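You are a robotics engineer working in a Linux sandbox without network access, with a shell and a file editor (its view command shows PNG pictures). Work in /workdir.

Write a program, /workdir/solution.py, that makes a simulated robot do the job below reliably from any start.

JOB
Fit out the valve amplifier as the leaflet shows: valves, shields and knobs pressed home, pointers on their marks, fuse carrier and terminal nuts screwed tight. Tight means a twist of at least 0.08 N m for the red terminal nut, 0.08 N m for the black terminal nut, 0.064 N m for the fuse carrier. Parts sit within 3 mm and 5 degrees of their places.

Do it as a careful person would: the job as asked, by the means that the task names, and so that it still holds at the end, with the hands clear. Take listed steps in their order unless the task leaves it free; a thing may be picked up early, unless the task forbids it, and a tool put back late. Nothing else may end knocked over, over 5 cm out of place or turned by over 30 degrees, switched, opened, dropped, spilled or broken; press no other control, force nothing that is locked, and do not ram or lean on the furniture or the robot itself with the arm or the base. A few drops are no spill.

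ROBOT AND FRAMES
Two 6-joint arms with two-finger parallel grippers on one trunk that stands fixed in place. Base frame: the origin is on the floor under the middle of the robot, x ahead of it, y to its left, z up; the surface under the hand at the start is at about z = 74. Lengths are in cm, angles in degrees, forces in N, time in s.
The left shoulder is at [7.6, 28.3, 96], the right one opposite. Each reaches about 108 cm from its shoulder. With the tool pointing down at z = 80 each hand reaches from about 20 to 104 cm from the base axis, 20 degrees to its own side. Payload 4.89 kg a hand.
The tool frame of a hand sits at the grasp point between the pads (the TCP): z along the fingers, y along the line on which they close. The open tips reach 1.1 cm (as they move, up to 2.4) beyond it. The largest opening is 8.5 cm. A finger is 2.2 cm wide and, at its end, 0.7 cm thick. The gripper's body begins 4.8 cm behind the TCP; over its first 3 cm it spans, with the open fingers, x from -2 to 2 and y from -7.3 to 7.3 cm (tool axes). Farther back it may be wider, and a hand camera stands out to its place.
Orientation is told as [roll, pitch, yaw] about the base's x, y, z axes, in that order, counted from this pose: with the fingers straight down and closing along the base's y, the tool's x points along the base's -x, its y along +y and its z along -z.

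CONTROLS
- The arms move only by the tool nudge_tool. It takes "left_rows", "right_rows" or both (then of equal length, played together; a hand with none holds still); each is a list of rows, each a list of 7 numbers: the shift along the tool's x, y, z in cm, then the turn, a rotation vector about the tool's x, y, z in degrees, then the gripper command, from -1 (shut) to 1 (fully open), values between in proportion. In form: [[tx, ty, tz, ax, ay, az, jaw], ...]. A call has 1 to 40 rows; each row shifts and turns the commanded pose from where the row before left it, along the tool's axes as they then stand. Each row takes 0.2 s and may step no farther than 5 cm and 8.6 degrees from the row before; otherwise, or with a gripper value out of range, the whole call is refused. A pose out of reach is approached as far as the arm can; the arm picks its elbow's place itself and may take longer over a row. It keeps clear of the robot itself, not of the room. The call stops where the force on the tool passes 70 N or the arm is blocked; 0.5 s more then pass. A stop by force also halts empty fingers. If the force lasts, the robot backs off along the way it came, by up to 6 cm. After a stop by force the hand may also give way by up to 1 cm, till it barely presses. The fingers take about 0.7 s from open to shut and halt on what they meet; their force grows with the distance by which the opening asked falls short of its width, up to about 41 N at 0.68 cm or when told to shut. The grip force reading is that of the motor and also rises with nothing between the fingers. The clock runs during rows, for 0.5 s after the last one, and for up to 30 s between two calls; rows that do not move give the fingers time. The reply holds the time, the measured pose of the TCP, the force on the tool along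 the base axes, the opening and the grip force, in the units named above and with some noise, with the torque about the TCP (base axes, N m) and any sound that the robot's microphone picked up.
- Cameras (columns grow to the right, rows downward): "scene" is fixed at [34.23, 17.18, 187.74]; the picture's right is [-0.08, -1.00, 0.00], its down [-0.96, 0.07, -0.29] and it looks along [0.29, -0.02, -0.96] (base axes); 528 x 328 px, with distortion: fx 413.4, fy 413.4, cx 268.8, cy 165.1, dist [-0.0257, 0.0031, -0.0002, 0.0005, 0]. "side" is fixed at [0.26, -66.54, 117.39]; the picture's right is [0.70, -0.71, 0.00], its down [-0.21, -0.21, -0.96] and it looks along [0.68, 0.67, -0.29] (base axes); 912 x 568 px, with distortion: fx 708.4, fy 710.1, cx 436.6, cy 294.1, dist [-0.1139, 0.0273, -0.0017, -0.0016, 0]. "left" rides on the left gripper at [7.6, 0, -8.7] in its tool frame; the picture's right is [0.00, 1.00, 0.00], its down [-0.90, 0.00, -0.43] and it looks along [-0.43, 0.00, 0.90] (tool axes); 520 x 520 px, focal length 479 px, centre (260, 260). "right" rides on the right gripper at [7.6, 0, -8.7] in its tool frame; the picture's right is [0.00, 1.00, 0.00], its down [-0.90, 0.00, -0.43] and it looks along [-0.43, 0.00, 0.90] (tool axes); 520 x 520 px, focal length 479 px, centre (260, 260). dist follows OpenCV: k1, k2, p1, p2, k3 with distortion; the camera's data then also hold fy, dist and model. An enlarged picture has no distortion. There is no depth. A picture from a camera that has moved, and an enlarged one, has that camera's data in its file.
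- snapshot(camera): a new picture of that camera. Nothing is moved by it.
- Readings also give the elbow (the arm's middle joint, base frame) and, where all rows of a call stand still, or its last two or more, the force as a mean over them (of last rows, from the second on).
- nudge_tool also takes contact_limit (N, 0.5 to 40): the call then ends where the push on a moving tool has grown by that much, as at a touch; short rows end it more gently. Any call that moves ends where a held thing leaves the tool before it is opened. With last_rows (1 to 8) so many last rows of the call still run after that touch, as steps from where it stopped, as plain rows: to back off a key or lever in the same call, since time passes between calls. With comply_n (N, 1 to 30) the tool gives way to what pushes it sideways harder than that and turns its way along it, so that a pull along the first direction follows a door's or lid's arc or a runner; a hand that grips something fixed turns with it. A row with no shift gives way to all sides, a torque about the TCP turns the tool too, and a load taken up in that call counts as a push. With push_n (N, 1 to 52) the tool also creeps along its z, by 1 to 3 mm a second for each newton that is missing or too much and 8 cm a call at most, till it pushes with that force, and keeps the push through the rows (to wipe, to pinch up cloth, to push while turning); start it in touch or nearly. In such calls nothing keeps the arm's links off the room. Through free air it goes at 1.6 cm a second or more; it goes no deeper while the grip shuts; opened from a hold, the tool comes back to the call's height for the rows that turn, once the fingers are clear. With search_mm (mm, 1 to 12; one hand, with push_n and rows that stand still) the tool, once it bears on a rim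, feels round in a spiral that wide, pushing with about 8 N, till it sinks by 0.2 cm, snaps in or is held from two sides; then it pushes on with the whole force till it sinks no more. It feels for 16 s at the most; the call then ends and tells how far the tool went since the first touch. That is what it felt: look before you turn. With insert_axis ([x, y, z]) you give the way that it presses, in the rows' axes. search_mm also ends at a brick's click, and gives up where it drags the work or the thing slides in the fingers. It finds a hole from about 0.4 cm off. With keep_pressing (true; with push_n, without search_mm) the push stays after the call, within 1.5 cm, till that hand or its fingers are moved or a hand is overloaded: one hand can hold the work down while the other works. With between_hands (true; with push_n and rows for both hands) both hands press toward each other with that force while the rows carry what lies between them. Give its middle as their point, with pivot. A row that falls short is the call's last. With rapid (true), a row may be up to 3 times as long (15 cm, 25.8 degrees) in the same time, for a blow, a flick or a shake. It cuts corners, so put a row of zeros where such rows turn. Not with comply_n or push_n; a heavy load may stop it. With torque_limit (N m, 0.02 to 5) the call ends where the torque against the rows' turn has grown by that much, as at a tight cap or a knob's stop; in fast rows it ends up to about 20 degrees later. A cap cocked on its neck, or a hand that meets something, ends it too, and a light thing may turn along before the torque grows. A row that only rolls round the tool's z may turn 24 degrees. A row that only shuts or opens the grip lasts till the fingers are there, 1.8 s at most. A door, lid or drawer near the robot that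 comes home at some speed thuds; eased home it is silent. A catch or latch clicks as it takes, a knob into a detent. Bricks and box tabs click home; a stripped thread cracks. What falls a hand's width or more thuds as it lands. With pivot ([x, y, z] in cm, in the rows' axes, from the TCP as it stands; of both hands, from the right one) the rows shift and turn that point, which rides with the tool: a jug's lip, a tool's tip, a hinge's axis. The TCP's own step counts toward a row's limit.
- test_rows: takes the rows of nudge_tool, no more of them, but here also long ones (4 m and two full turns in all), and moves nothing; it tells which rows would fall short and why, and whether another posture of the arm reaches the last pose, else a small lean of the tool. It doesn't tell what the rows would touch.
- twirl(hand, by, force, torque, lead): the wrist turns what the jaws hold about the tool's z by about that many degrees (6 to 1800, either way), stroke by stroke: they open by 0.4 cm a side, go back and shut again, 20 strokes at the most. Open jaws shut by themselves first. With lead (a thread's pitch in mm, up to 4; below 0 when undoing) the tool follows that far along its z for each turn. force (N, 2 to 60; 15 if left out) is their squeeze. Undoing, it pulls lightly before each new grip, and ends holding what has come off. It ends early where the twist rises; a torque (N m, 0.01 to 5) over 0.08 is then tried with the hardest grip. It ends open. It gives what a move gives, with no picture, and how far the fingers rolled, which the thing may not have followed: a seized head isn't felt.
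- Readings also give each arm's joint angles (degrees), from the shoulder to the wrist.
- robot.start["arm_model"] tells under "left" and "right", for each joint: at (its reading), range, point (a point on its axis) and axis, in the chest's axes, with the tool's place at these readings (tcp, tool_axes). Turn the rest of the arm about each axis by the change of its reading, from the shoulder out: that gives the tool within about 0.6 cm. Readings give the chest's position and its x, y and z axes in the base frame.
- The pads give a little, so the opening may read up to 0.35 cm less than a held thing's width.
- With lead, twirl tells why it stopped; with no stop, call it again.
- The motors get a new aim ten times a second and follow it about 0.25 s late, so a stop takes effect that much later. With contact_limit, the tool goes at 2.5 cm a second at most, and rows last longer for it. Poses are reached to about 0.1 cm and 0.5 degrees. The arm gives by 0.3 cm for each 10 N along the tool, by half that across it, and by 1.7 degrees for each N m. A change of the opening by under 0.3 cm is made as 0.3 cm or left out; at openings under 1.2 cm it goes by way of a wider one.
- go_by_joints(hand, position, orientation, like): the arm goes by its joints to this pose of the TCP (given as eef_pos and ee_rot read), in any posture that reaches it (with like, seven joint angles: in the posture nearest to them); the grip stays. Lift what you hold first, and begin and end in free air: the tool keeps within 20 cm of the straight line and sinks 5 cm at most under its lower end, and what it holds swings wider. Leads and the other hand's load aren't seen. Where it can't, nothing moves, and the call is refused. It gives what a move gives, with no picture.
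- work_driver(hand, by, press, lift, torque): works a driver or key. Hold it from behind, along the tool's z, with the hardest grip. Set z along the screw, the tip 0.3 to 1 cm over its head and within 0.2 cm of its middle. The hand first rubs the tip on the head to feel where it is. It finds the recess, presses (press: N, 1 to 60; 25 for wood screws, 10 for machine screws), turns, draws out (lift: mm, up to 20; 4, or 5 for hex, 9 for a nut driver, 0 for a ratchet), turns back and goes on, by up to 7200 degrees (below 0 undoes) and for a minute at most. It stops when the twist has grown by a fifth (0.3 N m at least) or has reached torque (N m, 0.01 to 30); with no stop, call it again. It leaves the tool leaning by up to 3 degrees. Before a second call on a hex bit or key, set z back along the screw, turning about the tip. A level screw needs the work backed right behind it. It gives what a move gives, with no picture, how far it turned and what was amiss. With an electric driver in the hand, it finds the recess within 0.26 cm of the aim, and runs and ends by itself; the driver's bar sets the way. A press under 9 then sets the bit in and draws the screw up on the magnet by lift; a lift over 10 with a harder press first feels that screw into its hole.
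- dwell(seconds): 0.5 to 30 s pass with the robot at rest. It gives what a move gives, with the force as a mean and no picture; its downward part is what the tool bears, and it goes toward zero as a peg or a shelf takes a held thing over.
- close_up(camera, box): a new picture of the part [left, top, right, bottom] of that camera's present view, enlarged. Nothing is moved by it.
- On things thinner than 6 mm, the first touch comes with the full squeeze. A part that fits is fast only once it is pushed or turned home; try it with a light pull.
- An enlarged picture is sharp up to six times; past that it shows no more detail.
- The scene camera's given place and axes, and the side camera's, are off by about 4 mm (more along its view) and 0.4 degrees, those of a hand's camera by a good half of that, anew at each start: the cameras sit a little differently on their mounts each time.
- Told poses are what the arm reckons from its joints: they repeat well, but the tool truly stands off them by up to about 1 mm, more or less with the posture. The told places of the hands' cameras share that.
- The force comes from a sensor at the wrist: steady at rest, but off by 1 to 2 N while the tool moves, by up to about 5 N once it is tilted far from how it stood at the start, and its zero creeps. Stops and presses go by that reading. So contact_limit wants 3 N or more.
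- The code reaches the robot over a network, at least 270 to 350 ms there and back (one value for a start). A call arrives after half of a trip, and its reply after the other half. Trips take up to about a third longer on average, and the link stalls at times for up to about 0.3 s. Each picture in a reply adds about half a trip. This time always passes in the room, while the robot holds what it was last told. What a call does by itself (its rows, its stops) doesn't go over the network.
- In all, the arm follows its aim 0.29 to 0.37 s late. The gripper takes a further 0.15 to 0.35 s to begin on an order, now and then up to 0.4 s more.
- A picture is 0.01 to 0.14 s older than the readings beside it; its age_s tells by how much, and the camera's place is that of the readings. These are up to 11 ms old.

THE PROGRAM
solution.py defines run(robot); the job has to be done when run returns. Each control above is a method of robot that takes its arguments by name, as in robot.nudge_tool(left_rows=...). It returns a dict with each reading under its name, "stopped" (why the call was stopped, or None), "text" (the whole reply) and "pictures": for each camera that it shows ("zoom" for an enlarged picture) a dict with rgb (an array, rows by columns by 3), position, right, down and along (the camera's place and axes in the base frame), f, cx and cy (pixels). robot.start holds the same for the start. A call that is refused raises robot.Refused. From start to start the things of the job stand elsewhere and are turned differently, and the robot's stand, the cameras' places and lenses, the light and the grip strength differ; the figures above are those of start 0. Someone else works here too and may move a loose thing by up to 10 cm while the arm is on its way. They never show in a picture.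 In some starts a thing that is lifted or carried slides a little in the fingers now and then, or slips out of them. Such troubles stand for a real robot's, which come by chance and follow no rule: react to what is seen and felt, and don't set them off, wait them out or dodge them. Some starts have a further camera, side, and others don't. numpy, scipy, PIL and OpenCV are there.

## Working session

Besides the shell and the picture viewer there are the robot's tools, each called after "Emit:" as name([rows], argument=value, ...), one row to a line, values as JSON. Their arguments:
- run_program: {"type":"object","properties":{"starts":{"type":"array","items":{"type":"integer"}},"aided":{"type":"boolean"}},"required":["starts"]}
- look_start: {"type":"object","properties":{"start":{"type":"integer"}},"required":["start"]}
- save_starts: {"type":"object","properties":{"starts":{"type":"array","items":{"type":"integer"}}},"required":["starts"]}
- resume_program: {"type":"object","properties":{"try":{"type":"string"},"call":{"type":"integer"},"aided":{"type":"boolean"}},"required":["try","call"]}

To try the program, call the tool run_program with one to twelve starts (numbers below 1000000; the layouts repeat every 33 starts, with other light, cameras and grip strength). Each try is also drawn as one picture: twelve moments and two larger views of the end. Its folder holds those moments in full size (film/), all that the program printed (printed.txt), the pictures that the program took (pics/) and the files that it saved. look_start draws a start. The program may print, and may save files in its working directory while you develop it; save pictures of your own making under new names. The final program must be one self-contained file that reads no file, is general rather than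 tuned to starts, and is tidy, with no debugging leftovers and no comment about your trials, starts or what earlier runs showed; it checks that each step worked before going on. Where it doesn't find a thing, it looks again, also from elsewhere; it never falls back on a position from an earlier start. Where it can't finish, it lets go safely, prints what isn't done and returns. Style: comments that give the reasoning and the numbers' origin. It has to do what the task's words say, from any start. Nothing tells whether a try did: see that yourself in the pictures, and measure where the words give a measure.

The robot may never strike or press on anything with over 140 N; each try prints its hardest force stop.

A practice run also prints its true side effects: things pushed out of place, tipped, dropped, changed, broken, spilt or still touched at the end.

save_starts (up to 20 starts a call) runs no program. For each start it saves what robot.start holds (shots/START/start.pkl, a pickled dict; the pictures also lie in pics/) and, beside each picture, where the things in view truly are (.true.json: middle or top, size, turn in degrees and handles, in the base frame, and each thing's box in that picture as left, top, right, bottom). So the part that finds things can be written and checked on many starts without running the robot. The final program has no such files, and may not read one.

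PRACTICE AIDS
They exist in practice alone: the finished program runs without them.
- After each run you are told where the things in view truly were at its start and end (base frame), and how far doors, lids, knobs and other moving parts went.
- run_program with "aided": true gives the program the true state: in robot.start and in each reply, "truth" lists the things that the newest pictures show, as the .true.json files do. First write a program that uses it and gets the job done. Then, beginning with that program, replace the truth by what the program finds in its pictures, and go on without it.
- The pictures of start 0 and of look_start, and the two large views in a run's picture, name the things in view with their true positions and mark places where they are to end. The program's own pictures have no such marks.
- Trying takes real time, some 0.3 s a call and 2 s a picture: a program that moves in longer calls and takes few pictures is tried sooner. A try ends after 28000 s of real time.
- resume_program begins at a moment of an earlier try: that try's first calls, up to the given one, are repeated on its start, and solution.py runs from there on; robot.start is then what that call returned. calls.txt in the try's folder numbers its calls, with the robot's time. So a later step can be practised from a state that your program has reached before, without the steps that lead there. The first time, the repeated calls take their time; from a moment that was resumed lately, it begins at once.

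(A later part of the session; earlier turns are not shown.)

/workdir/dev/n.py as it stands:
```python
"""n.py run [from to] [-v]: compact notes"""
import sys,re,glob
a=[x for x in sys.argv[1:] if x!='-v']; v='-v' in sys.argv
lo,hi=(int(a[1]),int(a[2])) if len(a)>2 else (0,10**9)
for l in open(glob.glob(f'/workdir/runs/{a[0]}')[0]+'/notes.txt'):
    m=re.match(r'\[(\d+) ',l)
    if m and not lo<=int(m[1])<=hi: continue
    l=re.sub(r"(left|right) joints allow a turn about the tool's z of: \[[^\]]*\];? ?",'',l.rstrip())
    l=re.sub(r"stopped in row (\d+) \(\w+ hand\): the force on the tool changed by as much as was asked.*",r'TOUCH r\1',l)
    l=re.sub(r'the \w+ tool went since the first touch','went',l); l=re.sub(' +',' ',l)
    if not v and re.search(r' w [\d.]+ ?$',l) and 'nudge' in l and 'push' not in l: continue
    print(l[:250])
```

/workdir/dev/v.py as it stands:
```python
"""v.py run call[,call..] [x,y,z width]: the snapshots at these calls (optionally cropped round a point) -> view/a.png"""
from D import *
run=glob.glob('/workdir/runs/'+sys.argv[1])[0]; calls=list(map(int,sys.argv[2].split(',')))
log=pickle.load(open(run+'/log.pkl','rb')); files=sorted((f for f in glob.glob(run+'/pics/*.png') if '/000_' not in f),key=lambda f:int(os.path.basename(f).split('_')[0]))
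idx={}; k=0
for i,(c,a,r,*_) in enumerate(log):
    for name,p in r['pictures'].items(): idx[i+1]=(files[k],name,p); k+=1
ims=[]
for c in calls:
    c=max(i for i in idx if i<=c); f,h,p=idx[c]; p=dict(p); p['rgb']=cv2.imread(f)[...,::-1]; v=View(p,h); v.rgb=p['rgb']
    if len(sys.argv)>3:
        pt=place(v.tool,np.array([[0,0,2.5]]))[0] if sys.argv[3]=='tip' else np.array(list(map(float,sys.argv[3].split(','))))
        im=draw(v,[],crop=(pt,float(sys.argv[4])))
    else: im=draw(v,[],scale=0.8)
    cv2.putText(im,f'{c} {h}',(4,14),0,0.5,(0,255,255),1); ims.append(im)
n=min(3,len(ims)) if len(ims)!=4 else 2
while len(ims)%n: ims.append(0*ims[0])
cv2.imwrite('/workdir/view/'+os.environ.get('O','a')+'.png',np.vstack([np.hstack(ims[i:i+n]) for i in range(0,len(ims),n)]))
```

View /workdir/view/a.png

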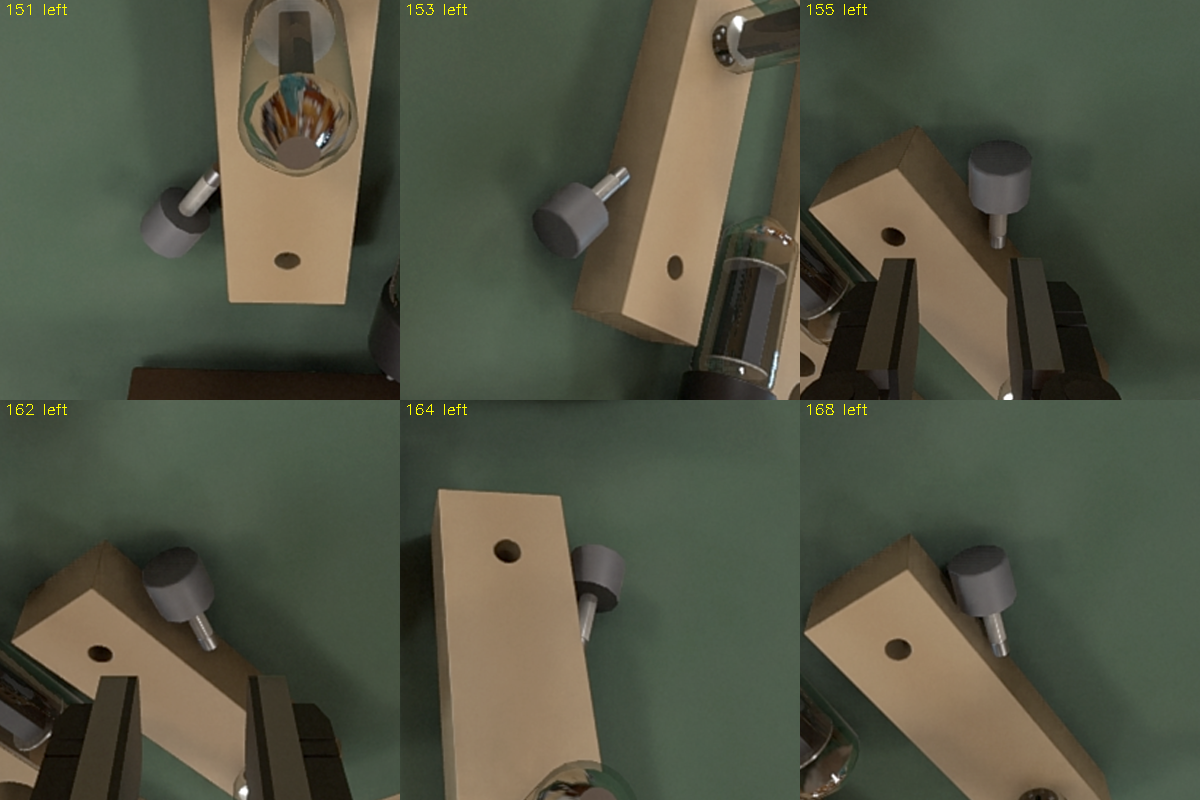

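```bash
cd /workdir; python dev/n.py 018_start110 421 475 | cut -c1-170; echo; python dev/n.py 018_start110 274 305 | cut -c1-170; cd dev; python v.py 018_start110 423,425,428,444,460,467; O=b python v.py 018_start110 276,278,280,290,298,300
```

```text
[425 t1521] measured(2) 0.52 power valve [ 83.53 -58.06 75.55] ax[ 0.99 -0.15 -0.02] moved 0.22 mark 0.50
[425 t1521] plan None straight False
[425 t1521] way_out right 2.4 by [ 5.93 -0.93 0. ]
[427 t1536] confirm unseen
[428 t1540] . nudge r [ 77.31 -57.01 78.81] F [-0.8 0.2 0.6] w 2.04 TOUCH r14
[429 t1542] TROUBLE the hand met something on its way to the power valve
[433 t1549] measured(2) 0.55 power valve [ 83.7 -58.09 75.6 ] ax[ 0.99 -0.14 -0.01] moved 0.18 mark 0.50
[433 t1549] plan None straight False
[433 t1549] way_out right 2.1 by [ 5.94 -0.81 0. ]
[435 t1563] confirm [-0.03 -0.04 0. ] 0.9 merit 0.52
[436 t1567] . nudge r [ 77.4 -57.09 78.93] F [-0.9 -0.1 0.4] w 2.0 TOUCH r14
[437 t1569] TROUBLE the hand met something on its way to the power valve
[441 t1576] measured(2) 0.54 power valve [ 83.81 -58.08 75.6 ] ax[ 0.99 -0.14 -0.01] moved 0.16 mark 0.50
[441 t1576] plan None straight False
[441 t1576] way_out right 1.5 by [ 5.94 -0.81 0. ]
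[443 t1589] confirm [-0.03 -0.02 -0. ] 0.2 merit 0.48
[444 t1593] . nudge r [ 77.53 -57.13 78.8 ] F [-0.9 0. 0.7] w 1.96 TOUCH r13
[445 t1595] TROUBLE the hand met something on its way to the power valve
[449 t1603] measured(2) 0.59 power valve [ 83.97 -58.05 75.59] ax[ 0.99 -0.14 -0. ] moved 0.19 mark 0.50
[449 t1603] plan None straight False
[449 t1603] way_out right 1.9 by [ 5.94 -0.81 0. ]
[451 t1616] confirm [-0.06 -0.05 0. ] 0.8 merit 0.56
[452 t1620] . nudge r [ 77.66 -57.09 78.94] F [-0.8 0.1 -0.1] w 2.04 TOUCH r13
[453 t1622] TROUBLE the hand met something on its way to the power valve
[457 t1630] measured(2) 0.53 power valve [ 84.39 -58.07 75.61] ax[ 0.98 -0.19 -0.01] moved 0.48 mark 0.50
[457 t1630] plan None straight False
[457 t1630] way_out right 1.1 by [ 5.9 -1.11 0. ]
[459 t1641] confirm [-0.03 -0.01 -0. ] 0.1 merit 0.53
[460 t1645] . nudge r [ 78.17 -56.78 78.8 ] F [-0.6 0. 0.6] w 1.96 TOUCH r13
[461 t1647] TROUBLE the hand met something on its way to the power valve
[465 t1655] measured(2) 0.54 power valve [ 84.69 -58.03 75.59] ax[ 0.98 -0.2 -0. ] moved 0.33 mark 0.50
[465 t1655] plan right slant 75 lean 33 cost 3.9 w 3.26/3.46 straight False
[467 t1663] confirm [-0.03 -0.05 -0. ] 0.8 merit 0.51
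[469 t1669] take w 3.29 off -0.08 0.00
[473 t1684] . nudge r [45.92 -1.47 77.91] F [-1. 0.1 0.1] w 3.29 TOUCH r9

[278 t1144] measured(2) 0.57 rectifier valve [84.36 13.03 76.68] ax[-0.09 -0.99 0.07] moved 0.03 mark 0.50
[278 t1144] plan left slant -90 lean 15 cost 1.5 w 3.0/4.10 straight False
[280 t1149] confirm [-0.02 0.05 0.01] 0.5 merit 0.53
[284 t1160] TROUBLE the fingers shut to 3.3 cm on the rectifier valve
[288 t1165] measured(2) 0.58 rectifier valve [84.36 13.01 76.7 ] ax[-0.1 -0.99 0.07] moved 0.07 mark 0.50
[288 t1165] plan left slant -75 lean 18 cost 1.6 w 3.0/4.10 straight False
[290 t1171] confirm [-0.01 0.04 0.01] 0.5 merit 0.53
[294 t1181] TROUBLE the fingers shut to 3.3 cm on the rectifier valve
[298 t1188] measured(2) 0.60 rectifier valve [84.37 13.06 76.7 ] ax[-0.11 -0.99 0.07] moved 0.02 mark 0.50
[298 t1188] plan left slant 60 lean 30 cost 2.7 w 3.26/4.36 straight True
[300 t1198] confirm [-0.01 -0.01 0.01] 0.3 merit 0.63
[302 t1204] take w 3.26 off 0.00 -0.01
```

View /workdir/view/a.png

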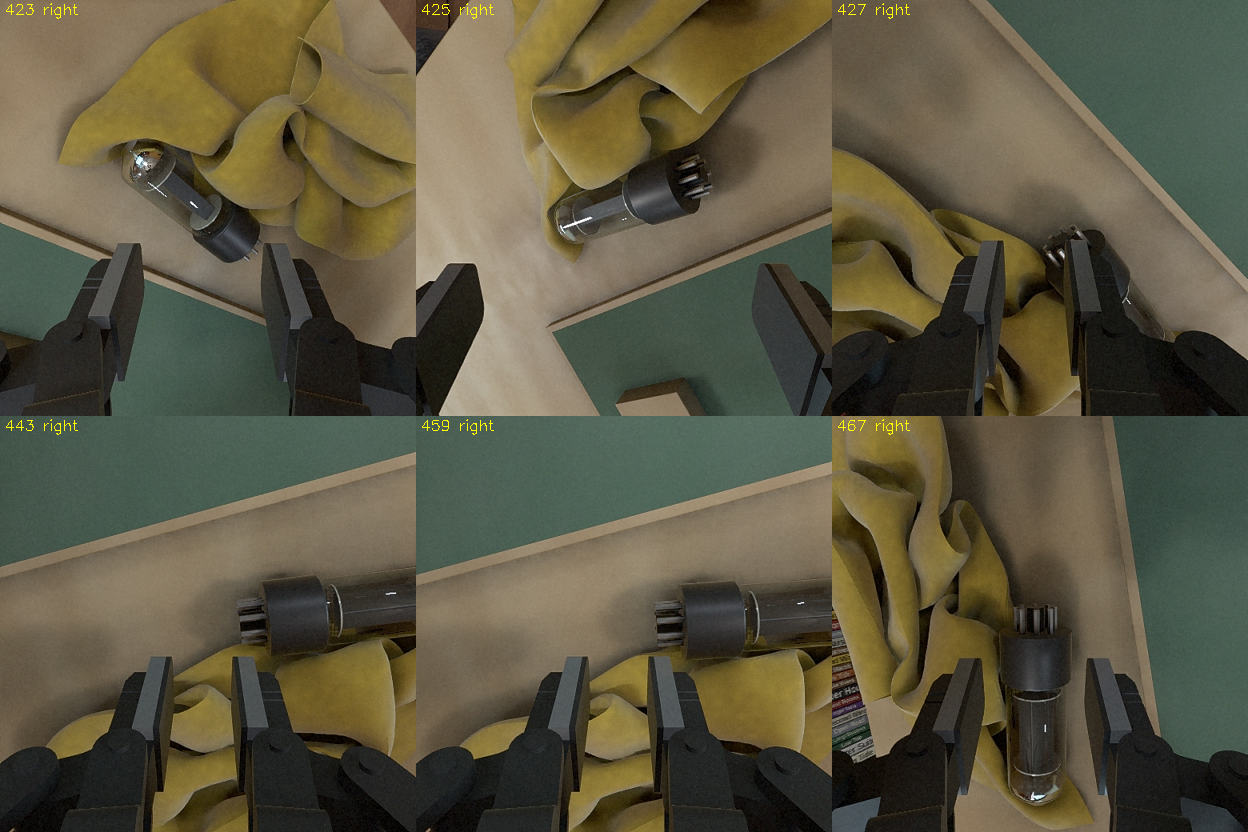

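```bash
cd /workdir; ls; ls dev dev/src 2>/dev/null; wc -l dev/src/* src/* 2>/dev/null
```

```text
dev
pics
runs
shots
solution.py
src
start0
view
dev:
D.py
R.py
S.py
ba.py
ba2.pkl
ba2.py
ba3.py
ba4.py
bare.py
build.py
c1.py
c2.py
cache
cached.py
cal005.pkl
chain.py
cl2.py
cl3.py
cloth.py
cmd.py
col.pkl
drift.py
dry.py
e1.py
e10.py
e2.py
e3.py
e4.py
e5.py
e6.py
e7.py
e7data.py
e8.py
e9.py
ed.py
fake.py
felt.py
fi.py
g.py
ih.py
ih2.py
ins.py
io_.py
kin.py
lab.py
labels.pkl
lib0.py
lib1.py
log.py
m.py
mk7.py
mont.py
moved.py
moved2.py
n.py
o1.py
o10.py
o11.py
o12.py
o13.py
o2.py
o3.py
o4.py
o5.py
o6.py
o7.py
o8.py
o9.py
obs.py
off.py
opt.py
p1.py
p2.py
pr.py
q1.py
q2.py
q3.py
q4.py
q5.py
r1.py
r2.py
r3.py
r4.py
r5.py
r6.py
scan.py
selfc.py
src_v1
src_v2
src_v3
st.py
summ.py
t1.py
t2.py
t3.py
t4.py
t5.py
t6.py
t7.py
t_lean.py
t_rec.py
tilt.py
truth.py
v.py
wo.py
wo2.py
   201 src/10_geometry.py
   133 src/20_robot.py
   160 src/30_shapes.py
   181 src/40_bench.py
   173 src/50_views.py
    54 src/55_colours.py
   197 src/60_finding.py
   327 src/65_parts.py
   279 src/70_arms.py
   290 src/75_plans.py
   240 src/80_looking.py
   203 src/85_handling.py
   143 src/90_job.py
  2581 total
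```

```bash
cd /workdir; cat src/10_geometry.py src/20_robot.py src/30_shapes.py
```

```text
from collections import namedtuple
from contextlib import suppress
from dataclasses import dataclass, field, replace
from functools import lru_cache
import itertools

import cv2
import numpy as np
from scipy import ndimage
from scipy.spatial.transform import Rotation

# ----------------------------------------------------------------------------
# Geometry (cm and degrees throughout)
# ----------------------------------------------------------------------------

X, Y, UP = np.eye(3)
HANDS = ("left", "right")
SIDE = {"left": 1.0, "right": -1.0}

# A pose is a position p and a matrix R whose columns are the frame's axes.
# Most functions also take stacks of them.
Pose = namedtuple("Pose", "p R")
IDENTITY = Pose(np.zeros(3), np.eye(3))


class Trouble(Exception):
    """A step did not work; the message says what was seen or felt."""


def unit(v):
    v = np.asarray(v, float)
    return v / np.maximum(np.linalg.norm(v, axis=-1, keepdims=True), 1e-12)


def length(v):
    return np.linalg.norm(v, axis=-1)


def dot(a, b):
    return np.sum(a * b, axis=-1)


def turn(rotation_vector):
    return Rotation.from_rotvec(rotation_vector, degrees=True).as_matrix()


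def turn_between(Ra, Rb):
    """The rotation vector from axes Ra to axes Rb, along the axes Ra."""
    return Rotation.from_matrix(np.swapaxes(Ra, -1, -2) @ Rb).as_rotvec(degrees=True)


def angle(a, b):
    return np.degrees(np.arccos(np.clip(dot(unit(a), unit(b)), -1, 1)))


def heading(degrees):
    a = np.radians(degrees)
    return np.stack([np.cos(a), np.sin(a), np.zeros_like(a)], -1)


def bearing(v):
    return np.degrees(np.arctan2(v[..., 1], v[..., 0]))


def wrap(degrees):
    return (degrees + 180) % 360 - 180


def axes_about(z, hint=UP):
    """Axes with this z, and with x as near to the hint as it can be."""
    x = hint - dot(hint, z)[..., None] * z
    spare = X - z[..., :1] * z
    x = unit(np.where(length(x)[..., None] > 1e-3, x, spare))
    return np.stack([x, np.cross(z, x), z], -1)


def tool_axes(roll, pitch, yaw):
    """The tool's axes for an orientation as the robot tells it."""
    lean = Rotation.from_euler("xyz", [roll, pitch, yaw], degrees=True).as_matrix()
    return lean @ np.diag([-1.0, 1.0, -1.0])


def place(pose, points):
    """Points given in a frame (or in each of a stack), in the frame's parent."""
    return pose.p[..., None, :] + points @ np.swapaxes(pose.R, -1, -2)


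def compose(a, b):
    return Pose(a.p + (a.R @ b.p[..., None])[..., 0], a.R @ b.R)


def inverse(a):
    back = np.swapaxes(a.R, -1, -2)
    return Pose(-(back @ a.p[..., None])[..., 0], back)


def shifted(pose, by):
    return Pose(pose.p + by, pose.R)


def swung(pose, axis, about):
    """The pose turned about a point, the shortest way, till its z is this axis."""
    R = turn(angle(pose.R[:, 2], axis) * unit(np.cross(pose.R[:, 2], axis)))
    return Pose(about + R @ (pose.p - about), R @ pose.R)


def pick_out(poses, index):
    return Pose(poses.p[index], poses.R[index])


def stack(poses):
    return Pose(np.array([a.p for a in poses]), np.array([a.R for a in poses]))


@dataclass
class Solid:
    """A box, or a cylinder about its z, with its half sizes."""
    pose: Pose
    half: np.ndarray
    round: bool = False
    material: str = None

    def distance(self, points):
        """Signed distance from the surface."""
        q = np.abs((points - self.pose.p) @ self.pose.R)
        if self.round:
            q = [np.hypot(q[..., 0], q[..., 1]) - self.half[0], q[..., 2] - self.half[2]]
        else:
            q = [q[..., k] - self.half[k] for k in range(3)]
        outside = np.sqrt(sum(np.maximum(a, 0) ** 2 for a in q))
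        return outside + np.minimum(np.maximum.reduce(q), 0)

    def corners(self):
        return place(self.pose, self.half * np.array(list(itertools.product((-1, 1), repeat=3))))

    def entry(self, eye, rays):
        """At what multiple of its length each ray from the eye meets this solid."""
        o = (eye - self.pose.p) @ self.pose.R
        d = rays @ self.pose.R
        d = np.where(np.abs(d) < 1e-9, 1e-9, d)
        a, b = (-self.half - o) / d, (self.half - o) / d
        enter, leave = np.minimum(a, b).max(-1), np.maximum(a, b).min(-1)
        if self.round:
            dd = d[..., 0] ** 2 + d[..., 1] ** 2
            middle = -(d[..., 0] * o[0] + d[..., 1] * o[1]) / dd
            square = middle ** 2 - (o[0] ** 2 + o[1] ** 2 - self.half[0] ** 2) / dd
            half_chord = np.sqrt(np.maximum(square, 0))
            enter = np.maximum(enter, middle - half_chord)
            leave = np.minimum(leave, middle + half_chord)
        return np.where((enter < leave) & (leave > 0), enter, np.inf)


class Heap:
    """A soft thing, given by the 1 cm cubes that it fills."""

    def __init__(self, frame, corner, filled):
        self.frame, self.corner = frame, corner
        self.field = ndimage.distance_transform_edt(~filled) - ndimage.distance_transform_edt(filled)
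        self.field -= 0.5 * np.sign(self.field)
        ends = box(frame, *np.column_stack([corner, corner + filled.shape]))
        self.pose, self.half = ends.pose, ends.half

    def distance(self, points):
        cells = (points - self.frame.p) @ self.frame.R - self.corner
        return ndimage.map_coordinates(self.field, cells.T, order=1, mode="nearest")


def box(frame, xs, ys, zs, material=None):
    low, high = np.array([xs, ys, zs], float).T
    return Solid(Pose(place(frame, (low + high)[None] / 2)[0], frame.R), (high - low) / 2,
                 material=material)


def cylinder(frame, x, y, radius, zs):
    solid = box(frame, (x - radius, x + radius), (y - radius, y + radius), zs)
    return replace(solid, round=True)


def clearance(solids, centres, radii):
    """Per row of spheres, the least gap to any solid (3 cm counts as far)."""
    gap = np.full(centres.shape[:-1], 3.0)
    flat = centres.reshape(-1, 3)
    radii = np.broadcast_to(radii, gap.shape).ravel()
    gap = gap.ravel()
    for solid in solids:
        extent = np.abs(solid.pose.R) @ solid.half + 3.0
        near = np.nonzero(np.abs(flat[:, 2] - solid.pose.p[2]) < extent[2] + radii)[0]
        for k in (0, 1):
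            near = near[np.abs(flat[near, k] - solid.pose.p[k]) < extent[k] + radii[near]]
        if len(near):
            gap[near] = np.minimum(gap[near], solid.distance(flat[near]) - radii[near])
    return gap.reshape(centres.shape[:-1]).min(-1)


def hidden(solids, eye, points):
    behind = np.zeros(points.shape[:-1], bool)
    for solid in solids:
        behind |= solid.entry(eye, points - eye) < 1
    return behind


# ----------------------------------------------------------------------------
# The robot's shape and kinematics
# ----------------------------------------------------------------------------

# Link lengths, read off robot.start["arm_model"] with all joints at zero. The
# right arm is the mirror image of the left.
SHOULDER = np.array([6.0, 42.0, 96.0])
UPPER_ARM, FOREARM, WRIST_SIDE, WRIST_LINK, WRIST_TO_TCP = 42.5, 39.2, 13.4, 10.0, 24.2
# The joints' ranges less a few degrees. The elbow stays bent and the fifth joint
# away from 0 and 180, where the arm is singular.
JOINT_LOW = np.array([-165, -90, 9, -60, 22, -171])
JOINT_HIGH = np.array([165, 107, 158, 267, 158, 171])

FULL_OPENING = 8.5
# The hand camera in the tool frame; its axes are right, down and along.
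CAMERA = Pose(np.array([7.6, 0, -8.7]),
              np.array([[0, -0.9025, -0.4307], [1, 0, 0], [0, -0.4307, 0.9025]]))
PAD_HALF_WIDTH, PAD_LENGTH, PAD_THICKNESS = 1.1, 3.75, 0.7

Posture = namedtuple("Posture", "joints slack elbow wrist_1 wrist_2 across link")


def posture(hand, pose):
    """Inverse kinematics, elbow up. `slack` is the angle left to the nearest
    joint limit: below zero the pose is out of reach."""
    mirror = np.array([1, SIDE[hand], 1])
    x, z = pose.R[..., 0] * mirror, pose.R[..., 2] * mirror
    wrist_2 = pose.p * mirror - WRIST_TO_TCP * z - SHOULDER
    rho = np.maximum(length(wrist_2[..., :2]), WRIST_SIDE + 1e-6)
    swing = bearing(wrist_2) + np.degrees(np.arcsin(WRIST_SIDE / rho))
    out, across = heading(swing), heading(swing + 90)
    link = unit(np.cross(z, across))
    wrist_1 = wrist_2 - WRIST_LINK * link
    r, h = dot(wrist_1, out), wrist_1[..., 2]
    cosine = (r * r + h * h - UPPER_ARM ** 2 - FOREARM ** 2) / (2 * UPPER_ARM * FOREARM)
    bend = np.arccos(np.clip(cosine, -1, 1))
    lift = np.arctan2(r, h) - np.arctan2(FOREARM * np.sin(bend),
                                         UPPER_ARM + FOREARM * np.cos(bend))
    joints = np.degrees(np.stack([
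        -np.radians(swing), lift, bend,
        lift + bend - np.arctan2(-link[..., 2], dot(link, out)),
        np.arccos(np.clip(-dot(z, across), -1, 1)),
        np.arctan2(dot(x, np.cross(z, link)), -dot(x, link))], -1))
    slack = np.minimum(joints - JOINT_LOW, JOINT_HIGH - joints).min(-1)
    # With its broad side to the wrist, the gripper meets that 17 degrees sooner.
    slack = np.minimum(slack, JOINT_HIGH[4] - 17 * np.sin(np.radians(joints[..., 5])) ** 2 - joints[..., 4])
    elbow = UPPER_ARM * (np.sin(lift)[..., None] * out + np.cos(lift)[..., None] * UP)
    return Posture(joints, slack, *[(a + SHOULDER) * mirror for a in (elbow, wrist_1, wrist_2)],
                   across * mirror, link * mirror)


def tool_pose(hand, joints):
    """Forward kinematics, the inverse of `posture`."""
    mirror = np.array([1, SIDE[hand], 1])
    out, across = heading(-joints[..., 0]), heading(90 - joints[..., 0])
    _, lift, bend, q4, q5, q6 = np.radians(np.moveaxis(joints, -1, 0))[..., None]
    link = np.cos(lift + bend - q4) * out - np.sin(lift + bend - q4) * UP
    z = np.sin(q5) * np.cross(across, link) - np.cos(q5) * across
    x = np.sin(q6) * np.cross(z, link) - np.cos(q6) * link
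    p = SHOULDER - WRIST_SIDE * across + WRIST_LINK * link + WRIST_TO_TCP * z
    for reach, lean in ((UPPER_ARM, lift), (FOREARM, lift + bend)):
        p = p + reach * (np.sin(lean) * out + np.cos(lean) * UP)
    x, z = x * mirror, z * mirror
    return Pose(p * mirror, np.stack([x, np.cross(z, x), z], -1))


def arm_spheres(hand, pose):
    """Spheres round the elbow, forearm and wrist housings: centres and radii."""
    a = posture(hand, pose)
    forearm_end = a.wrist_1 + (WRIST_SIDE - 0.7) * a.across
    centres = [a.elbow + k * (forearm_end - a.elbow) for k in np.linspace(0, 1, 6)]
    centres += [a.wrist_1 + 5 * a.across, a.wrist_1, a.wrist_1 - 2 * a.link, a.wrist_2,
                a.wrist_2 - 2 * pose.R[..., 2]]
    return np.stack(centres, -2), np.array([7.5, 5.5, 5, 5, 5, 5.5, 5, 5, 5, 5, 5])


def tip_reach(opening):
    """How far the tips reach beyond the TCP: the fingers swing on 5.7 cm links,
    from 1.1 cm when open to 2.4 cm when nearly shut."""
    sideways = 3.72 - (FULL_OPENING - opening) / 2
    return np.sqrt(5.7 ** 2 - sideways ** 2) - 3.24


def hand_spheres(opening):
    """Spheres that fill the hand, in the tool frame: centres and radii. The
    sizes are the data sheet's, and the rest is taken from a side view."""
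    y, tip = opening / 2, tip_reach(opening)
    finger = [(x, y + t, tip, 0) for x in (-1.05, 1.05) for t in (0, PAD_THICKNESS)]
    finger += [(x, y + 0.35, tip - d, 0.35) for x in (-0.75, 0, 0.75) for d in (0.35, 1.1)]
    finger += [(x, y + 0.35, tip - d, 0.35) for x in (-0.75, 0.75) for d in (1.9, 2.7, 3.4)]
    finger += [(x, y + 0.95, tip - d, 0.38) for x in (-0.55, 0.55) for d in (0.95, 2, 3)]
    for x in (-0.9, 0.9):
        finger += [(x, y + 0.9, tip - 4.5, 0.85), (x, y + 2.0, tip - 4.9, 0.8),
                   (x, y / 2 + 4.0, tip - 6.9, 1.0), (x, y / 4 + 5.3, tip - 9.2, 1.1),
                   (x, y / 2 + 1.1, tip - 6.8, 0.9)]
    body = [(x, side, -6.0, 1.2) for x in (-0.8, 0.8) for side in (-1.2, 1.2)]
    # The gripper's base is 10.5 cm across from 8 cm behind the TCP on.
    body += [(4.35 * np.cos(a), 4.35 * np.sin(a), -8.9, 0.95) for a in np.arange(16) * np.pi / 8]
    body += [(0, 0, -13, 5.3), (0, 0, -17, 4.5), (0, 0, -20, 4.0)]
    body += [(6.2, 0, -11.4, 1.1), (8.1, -0.4, -9.9, 1.75), (8.1, 0.4, -9.9, 1.75)]
    spheres = np.array(finger + [(x, -side, z, r) for x, side, z, r in finger] + body)
    return spheres[:, :3], spheres[:, 3]


def finger_solids(tool, opening):
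    """The fingers as boxes, to tell what they hide from the hand's camera."""
    y, tip = opening / 2, tip_reach(opening)
    solids = []
    for side in (-1, 1):
        for half, near, far, zs in ((1.15, 0.0, 0.75, (tip - 4.0, tip + 0.05)),
                                    (1.05, 0.6, 1.45, (tip - 4.0, tip - 0.5)),
                                    (2.0, -0.1, 3.5, (-9.0, tip - 3.9))):
            solids.append(box(tool, (-half, half), sorted((side * (y + near), side * (y + far))), zs))
    return solids


def rod(start, end, radius):
    frame = Pose(start, axes_about(unit(end - start)))
    return cylinder(frame, 0, 0, radius, (0, length(end - start)))


def arm_solids(hand, pose, opening):
    """One arm and its hand, as obstacles to the other arm and to its view."""
    a = posture(hand, pose)
    forearm_end = a.wrist_1 + WRIST_SIDE * a.across
    z = pose.R[:, 2]
    return [rod(SHOULDER * [1, SIDE[hand], 1], a.elbow, 9.0),
            rod(a.elbow - 7 * unit(forearm_end - a.elbow), forearm_end, 6.5),
            rod(forearm_end + 5 * a.across, a.wrist_1 - 5 * a.across, 5.5),
            rod(a.wrist_1 - 6 * a.link, a.wrist_2 + 5 * a.link, 5.0),
            rod(a.wrist_2 - 6 * z, pose.p - 8 * z, 5.0),
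            box(pose, (-2, 2), (-7, 7), (-9.5, -4.8)),
            box(pose, (2, 10), (-2.2, 2.2), (-12.5, -8))] + finger_solids(pose, opening)
# ----------------------------------------------------------------------------
# What the things look like
# ----------------------------------------------------------------------------

# All parts and their seats are bodies of revolution, described along s, the
# height above their foot. The sizes are measured in enlarged pictures.
Section = namedtuple("Section", "s0 s1 r0 r1 material")
TINTS = ["grey", "dark", "dim", "steel", "red", "brown", "wood", "strange"]


class Shape:
    """A stack of sections, and the circles (s, r) that show as edges on it.
    Through a valve's glass show its dim anode and the mirror inside its dome."""

    def __init__(self, name, sections, circles, within=()):
        self.name = name
        self.sections = [Section(*a) for a in sections]
        pieces = self.sections + [Section(*a) for a in within]
        self.opaque = [a for a in pieces if a.material not in ("glass", "dome", "pins")]
        self.length = self.sections[-1].s1
        self.radius = max(max(a.r0, a.r1) for a in self.sections)
        self.large, self.stubby = self.length > 6, self.length < 2
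        # From above it is taken by its topmost straight stretch: the fingertips'
        # height there, and its width.
        top = [a for a in self.sections if a.r0 == a.r1][-1]
        self.handle, self.handle_width = max(top.s0 + 0.2, top.s1 - 2.3), 2 * top.r0
        # Edge samples, about 0.45 cm apart: s, r, and the angle round the axis
        # (circles) or the slope and the side (flanks).
        self.circle_points = np.array([
            (s, r, a) for s, r in circles
            for a in np.linspace(-np.pi, np.pi, 4 * max(3, round(3.5 * r)), endpoint=False)])
        self.flank_points = np.array([
            (s0 + k * (s1 - s0), r0 + k * (r1 - r0), (r1 - r0) / (s1 - s0), side)
            for s0, s1, r0, r1, material in pieces if material not in ("pins", "dome", "dim")
            for k in middles(max(2, round((s1 - s0) / 0.45))) for side in (-1, 1)])
        # Points well inside, and the tint that any picture should have there.
        inside = [(0.8 * r0 * heading(90.0 * k + 360 * share) + (s0 + share * (s1 - s0)) * UP,
                   TINTS.index(material)) for s0, s1, r0, _, material in pieces if material in TINTS
                  for share in middles(max(2, round((s1 - s0) / 0.7))) for k in range(4)]
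        self.inside, self.inside_tints = (np.array([a[k] for a in inside]) for k in (0, 1))

    def radius_at(self, s):
        for s0, s1, r0, r1, _ in self.sections:
            if s <= s1:
                break
        return r0 + (r1 - r0) * np.clip((s - s0) / (s1 - s0), 0, 1)

    def edges(self, foot, axis, eye):
        """Points on the edges as seen from the eye, their tangents, and which
        of them the shape does not hide itself. Takes stacks of feet and axes."""
        frame = Pose(foot, axes_about(axis, eye - foot))
        away = np.maximum(dot(eye - foot, frame.R[..., 0]), 1e-3)[..., None]
        above = dot(eye - foot, axis)[..., None]

        s, r, a = self.circle_points.T
        circles = (r * np.cos(a), r * np.sin(a), s, -np.sin(a), np.cos(a), 0, True)
        # A flank is where the surface's tangent plane passes through the eye.
        s, r, slope, side = self.flank_points.T
        grazing = (r + slope * (above - s)) / away
        cos = np.clip(grazing, -1, 1)
        sin = side * np.sqrt(1 - cos * cos)
        flanks = (r * cos, r * sin, s, slope * cos, slope * sin, 1, np.abs(grazing) < 1)
        size = foot.shape[:-1] + (len(self.circle_points),)
        x, y, z, tx, ty, tz, seen = (
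            np.concatenate([np.broadcast_to(a, size), np.broadcast_to(b, cos.shape)], -1)
            for a, b in zip(circles, flanks))

        dx, dz = away - x, above - z
        dz = np.where(np.abs(dz) < 1e-6, 1e-6, dz)
        for s0, s1, r0, r1, _ in self.opaque:
            a, b = (s0 + 0.01 - z) / dz, (s1 - 0.01 - z) / dz
            enter, leave = np.maximum(np.minimum(a, b), 0), np.maximum(a, b)
            t = np.clip((y * y - x * dx) / (dx * dx + y * y), enter, leave)
            radius = r0 + (r1 - r0) * np.clip((z + t * dz - s0) / (s1 - s0), 0, 1)
            inside = np.hypot(x + t * dx, y - t * y) < radius - 0.02
            seen = seen & ~(inside & (leave > enter))
        back = np.swapaxes(frame.R, -1, -2)
        return place(frame, np.stack([x, y, z], -1)), np.stack([tx, ty, tz], -1) @ back, seen


def middles(count):
    return (np.arange(count) + 0.5) / count


POWER_SOCKET = Shape("socket", [(0, 1.2, 1.77, 1.77, "white")], [(1.2, 1.77), (1.2, 0.98)])
SMALL_SOCKET = Shape("socket", [(0, 0.9, 1.19, 1.19, "white")], [(0.9, 1.19), (0.9, 0.56)])
FUSE_HOLDER = Shape("holder", [(0, 2.2, 0.88, 0.88, "dark")], [(0, 0.88), (2.2, 0.88), (2.2, 0.29)])
POST = Shape("post", [(0, 0.75, 0.97, 0.97, "dark"), (0.75, 2.2, 0.2, 0.2, "steel")],
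             [(0, 0.97), (0.75, 0.97), (2.2, 0.2)])
SHAFT = Shape("shaft", [(0, 0.3, 0.5, 0.5, "steel"), (0.3, 1.35, 0.3, 0.3, "steel"),
                        (1.35, 1.6, 0.3, 0.08, "steel")], [(1.6, 0.08)])

POWER_VALVE = Shape(
    "power valve",
    [(0, 1.1, 0.95, 0.95, "pins"), (1.1, 3.35, 1.63, 1.63, "dark"), (3.35, 8.6, 1.45, 1.45, "glass"),
     (8.6, 9.3, 1.45, 1.05, "dome"), (9.3, 9.7, 1.05, 0.3, "dome")],
    [(1.1, 1.63), (3.35, 1.63), (3.98, 1.16), (7.62, 1.16), (8.6, 1.34)],
    [(4.1, 7.5, 0.55, 0.55, "dim"), (8.6, 9.2, 1.34, 0.98, "mirror")])
RECTIFIER = Shape(
    "rectifier valve",
    [(0, 1.1, 0.95, 0.95, "pins"), (1.1, 3.35, 1.63, 1.63, "brown"), (3.35, 6.97, 1.44, 2.09, "glass"),
     (6.97, 8.93, 2.09, 1.5, "glass"), (8.93, 9.9, 1.5, 1.5, "glass"), (9.9, 10.9, 1.5, 0.6, "dome")],
    [(1.1, 1.63), (3.35, 1.63), (3.98, 1.2), (8.52, 1.2), (9.79, 1.39)],
    [(4.1, 8.4, 0.55, 0.55, "dim"), (9.8, 10.4, 1.39, 0.92, "mirror")])
SMALL_VALVE = Shape(
    "small valve",
    [(0, 0.7, 0.55, 0.55, "pins"), (0.7, 4.5, 1.05, 1.05, "glass"), (4.5, 5.4, 1.05, 0.4, "dome")],
    [(1.0, 1.04), (1.39, 0.85), (4.3, 0.88), (5.4, 0.36)],
    [(1.5, 4.0, 0.45, 0.45, "dim"), (4.5, 5.4, 0.9, 0.36, "mirror")])
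SHIELD_HOLE = 0.58
SHIELD = Shape("valve shield", [(0, 6.2, 1.385, 1.385, "steel")],
               [(0, 1.385), (0, 1.245), (6.2, 1.385), (6.2, SHIELD_HOLE)])
POINTER_HEIGHT, POINTER_HALF_WIDTH = 1.85, 0.1
KNOB = Shape("pointer knob", [(0, 1.8, 1.235, 1.235, "dark")], [(0, 1.235), (1.77, 1.195)])
RED_NUT, BLACK_NUT = (
    Shape(name + " terminal nut", [(0, 0.4, 0.7, 0.7, material), (0.4, 1.5, 0.98, 0.98, material)],
          [(0, 0.7), (0, 0.33), (0.4, 0.98), (1.5, 0.98), (1.5, 0.33)])
    for name, material in (("red", "red"), ("black", "dark")))
FUSE_CARRIER = Shape("fuse carrier", [(0, 2.0, 0.265, 0.265, "steel"), (2.0, 3.4, 0.885, 0.885, "grey")],
                     [(0, 0.265), (2.0, 0.885), (3.4, 0.85)])


@dataclass(eq=False)
class Part:
    """A part and its pose: at its foot, z along it, and x along a knob's pointer."""
    shape: Shape
    pose: Pose
    seat: object = None  # once it stands on it
    fast: bool = False  # once it was heard to snap in, or felt to be tight

    @property
    def axis(self):
        return self.pose.R[:, 2]

    @property
    def middle(self):
        return self.pose.p + self.axis * self.shape.length / 2

    @property
    def top(self):
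        return self.pose.p + self.axis * self.shape.length

    def flipped(self):
        return replace(self, pose=Pose(self.top, self.pose.R * [1, -1, -1]))

    def solids(self):
        """Cylinders; a cone is cut into slices that differ by 1.5 mm at most."""
        solids = []
        for s0, s1, r0, r1, _ in self.shape.sections:
            cuts = np.linspace(0, 1, 2 + min(int(abs(r1 - r0) / 0.15), int((s1 - s0) / 0.6)))
            solids += [cylinder(self.pose, 0, 0, r0 + (a + b) / 2 * (r1 - r0),
                                (s0 + a * (s1 - s0), s0 + b * (s1 - s0))) for a, b in zip(cuts, cuts[1:])]
        return solids

    def spheres(self):
        """Small spheres that line its surface."""
        centres = [(min(r0, r1) - 0.25) * heading(a) + s * UP for s0, s1, r0, r1, _ in self.shape.sections
                   for s in np.linspace(s0 + 0.2, s1 - 0.2, 2 + int((s1 - s0) / 1.5))
                   for a in middles(6) * 360]
        return place(self.pose, np.array(centres)), np.full(len(centres), 0.25)
```

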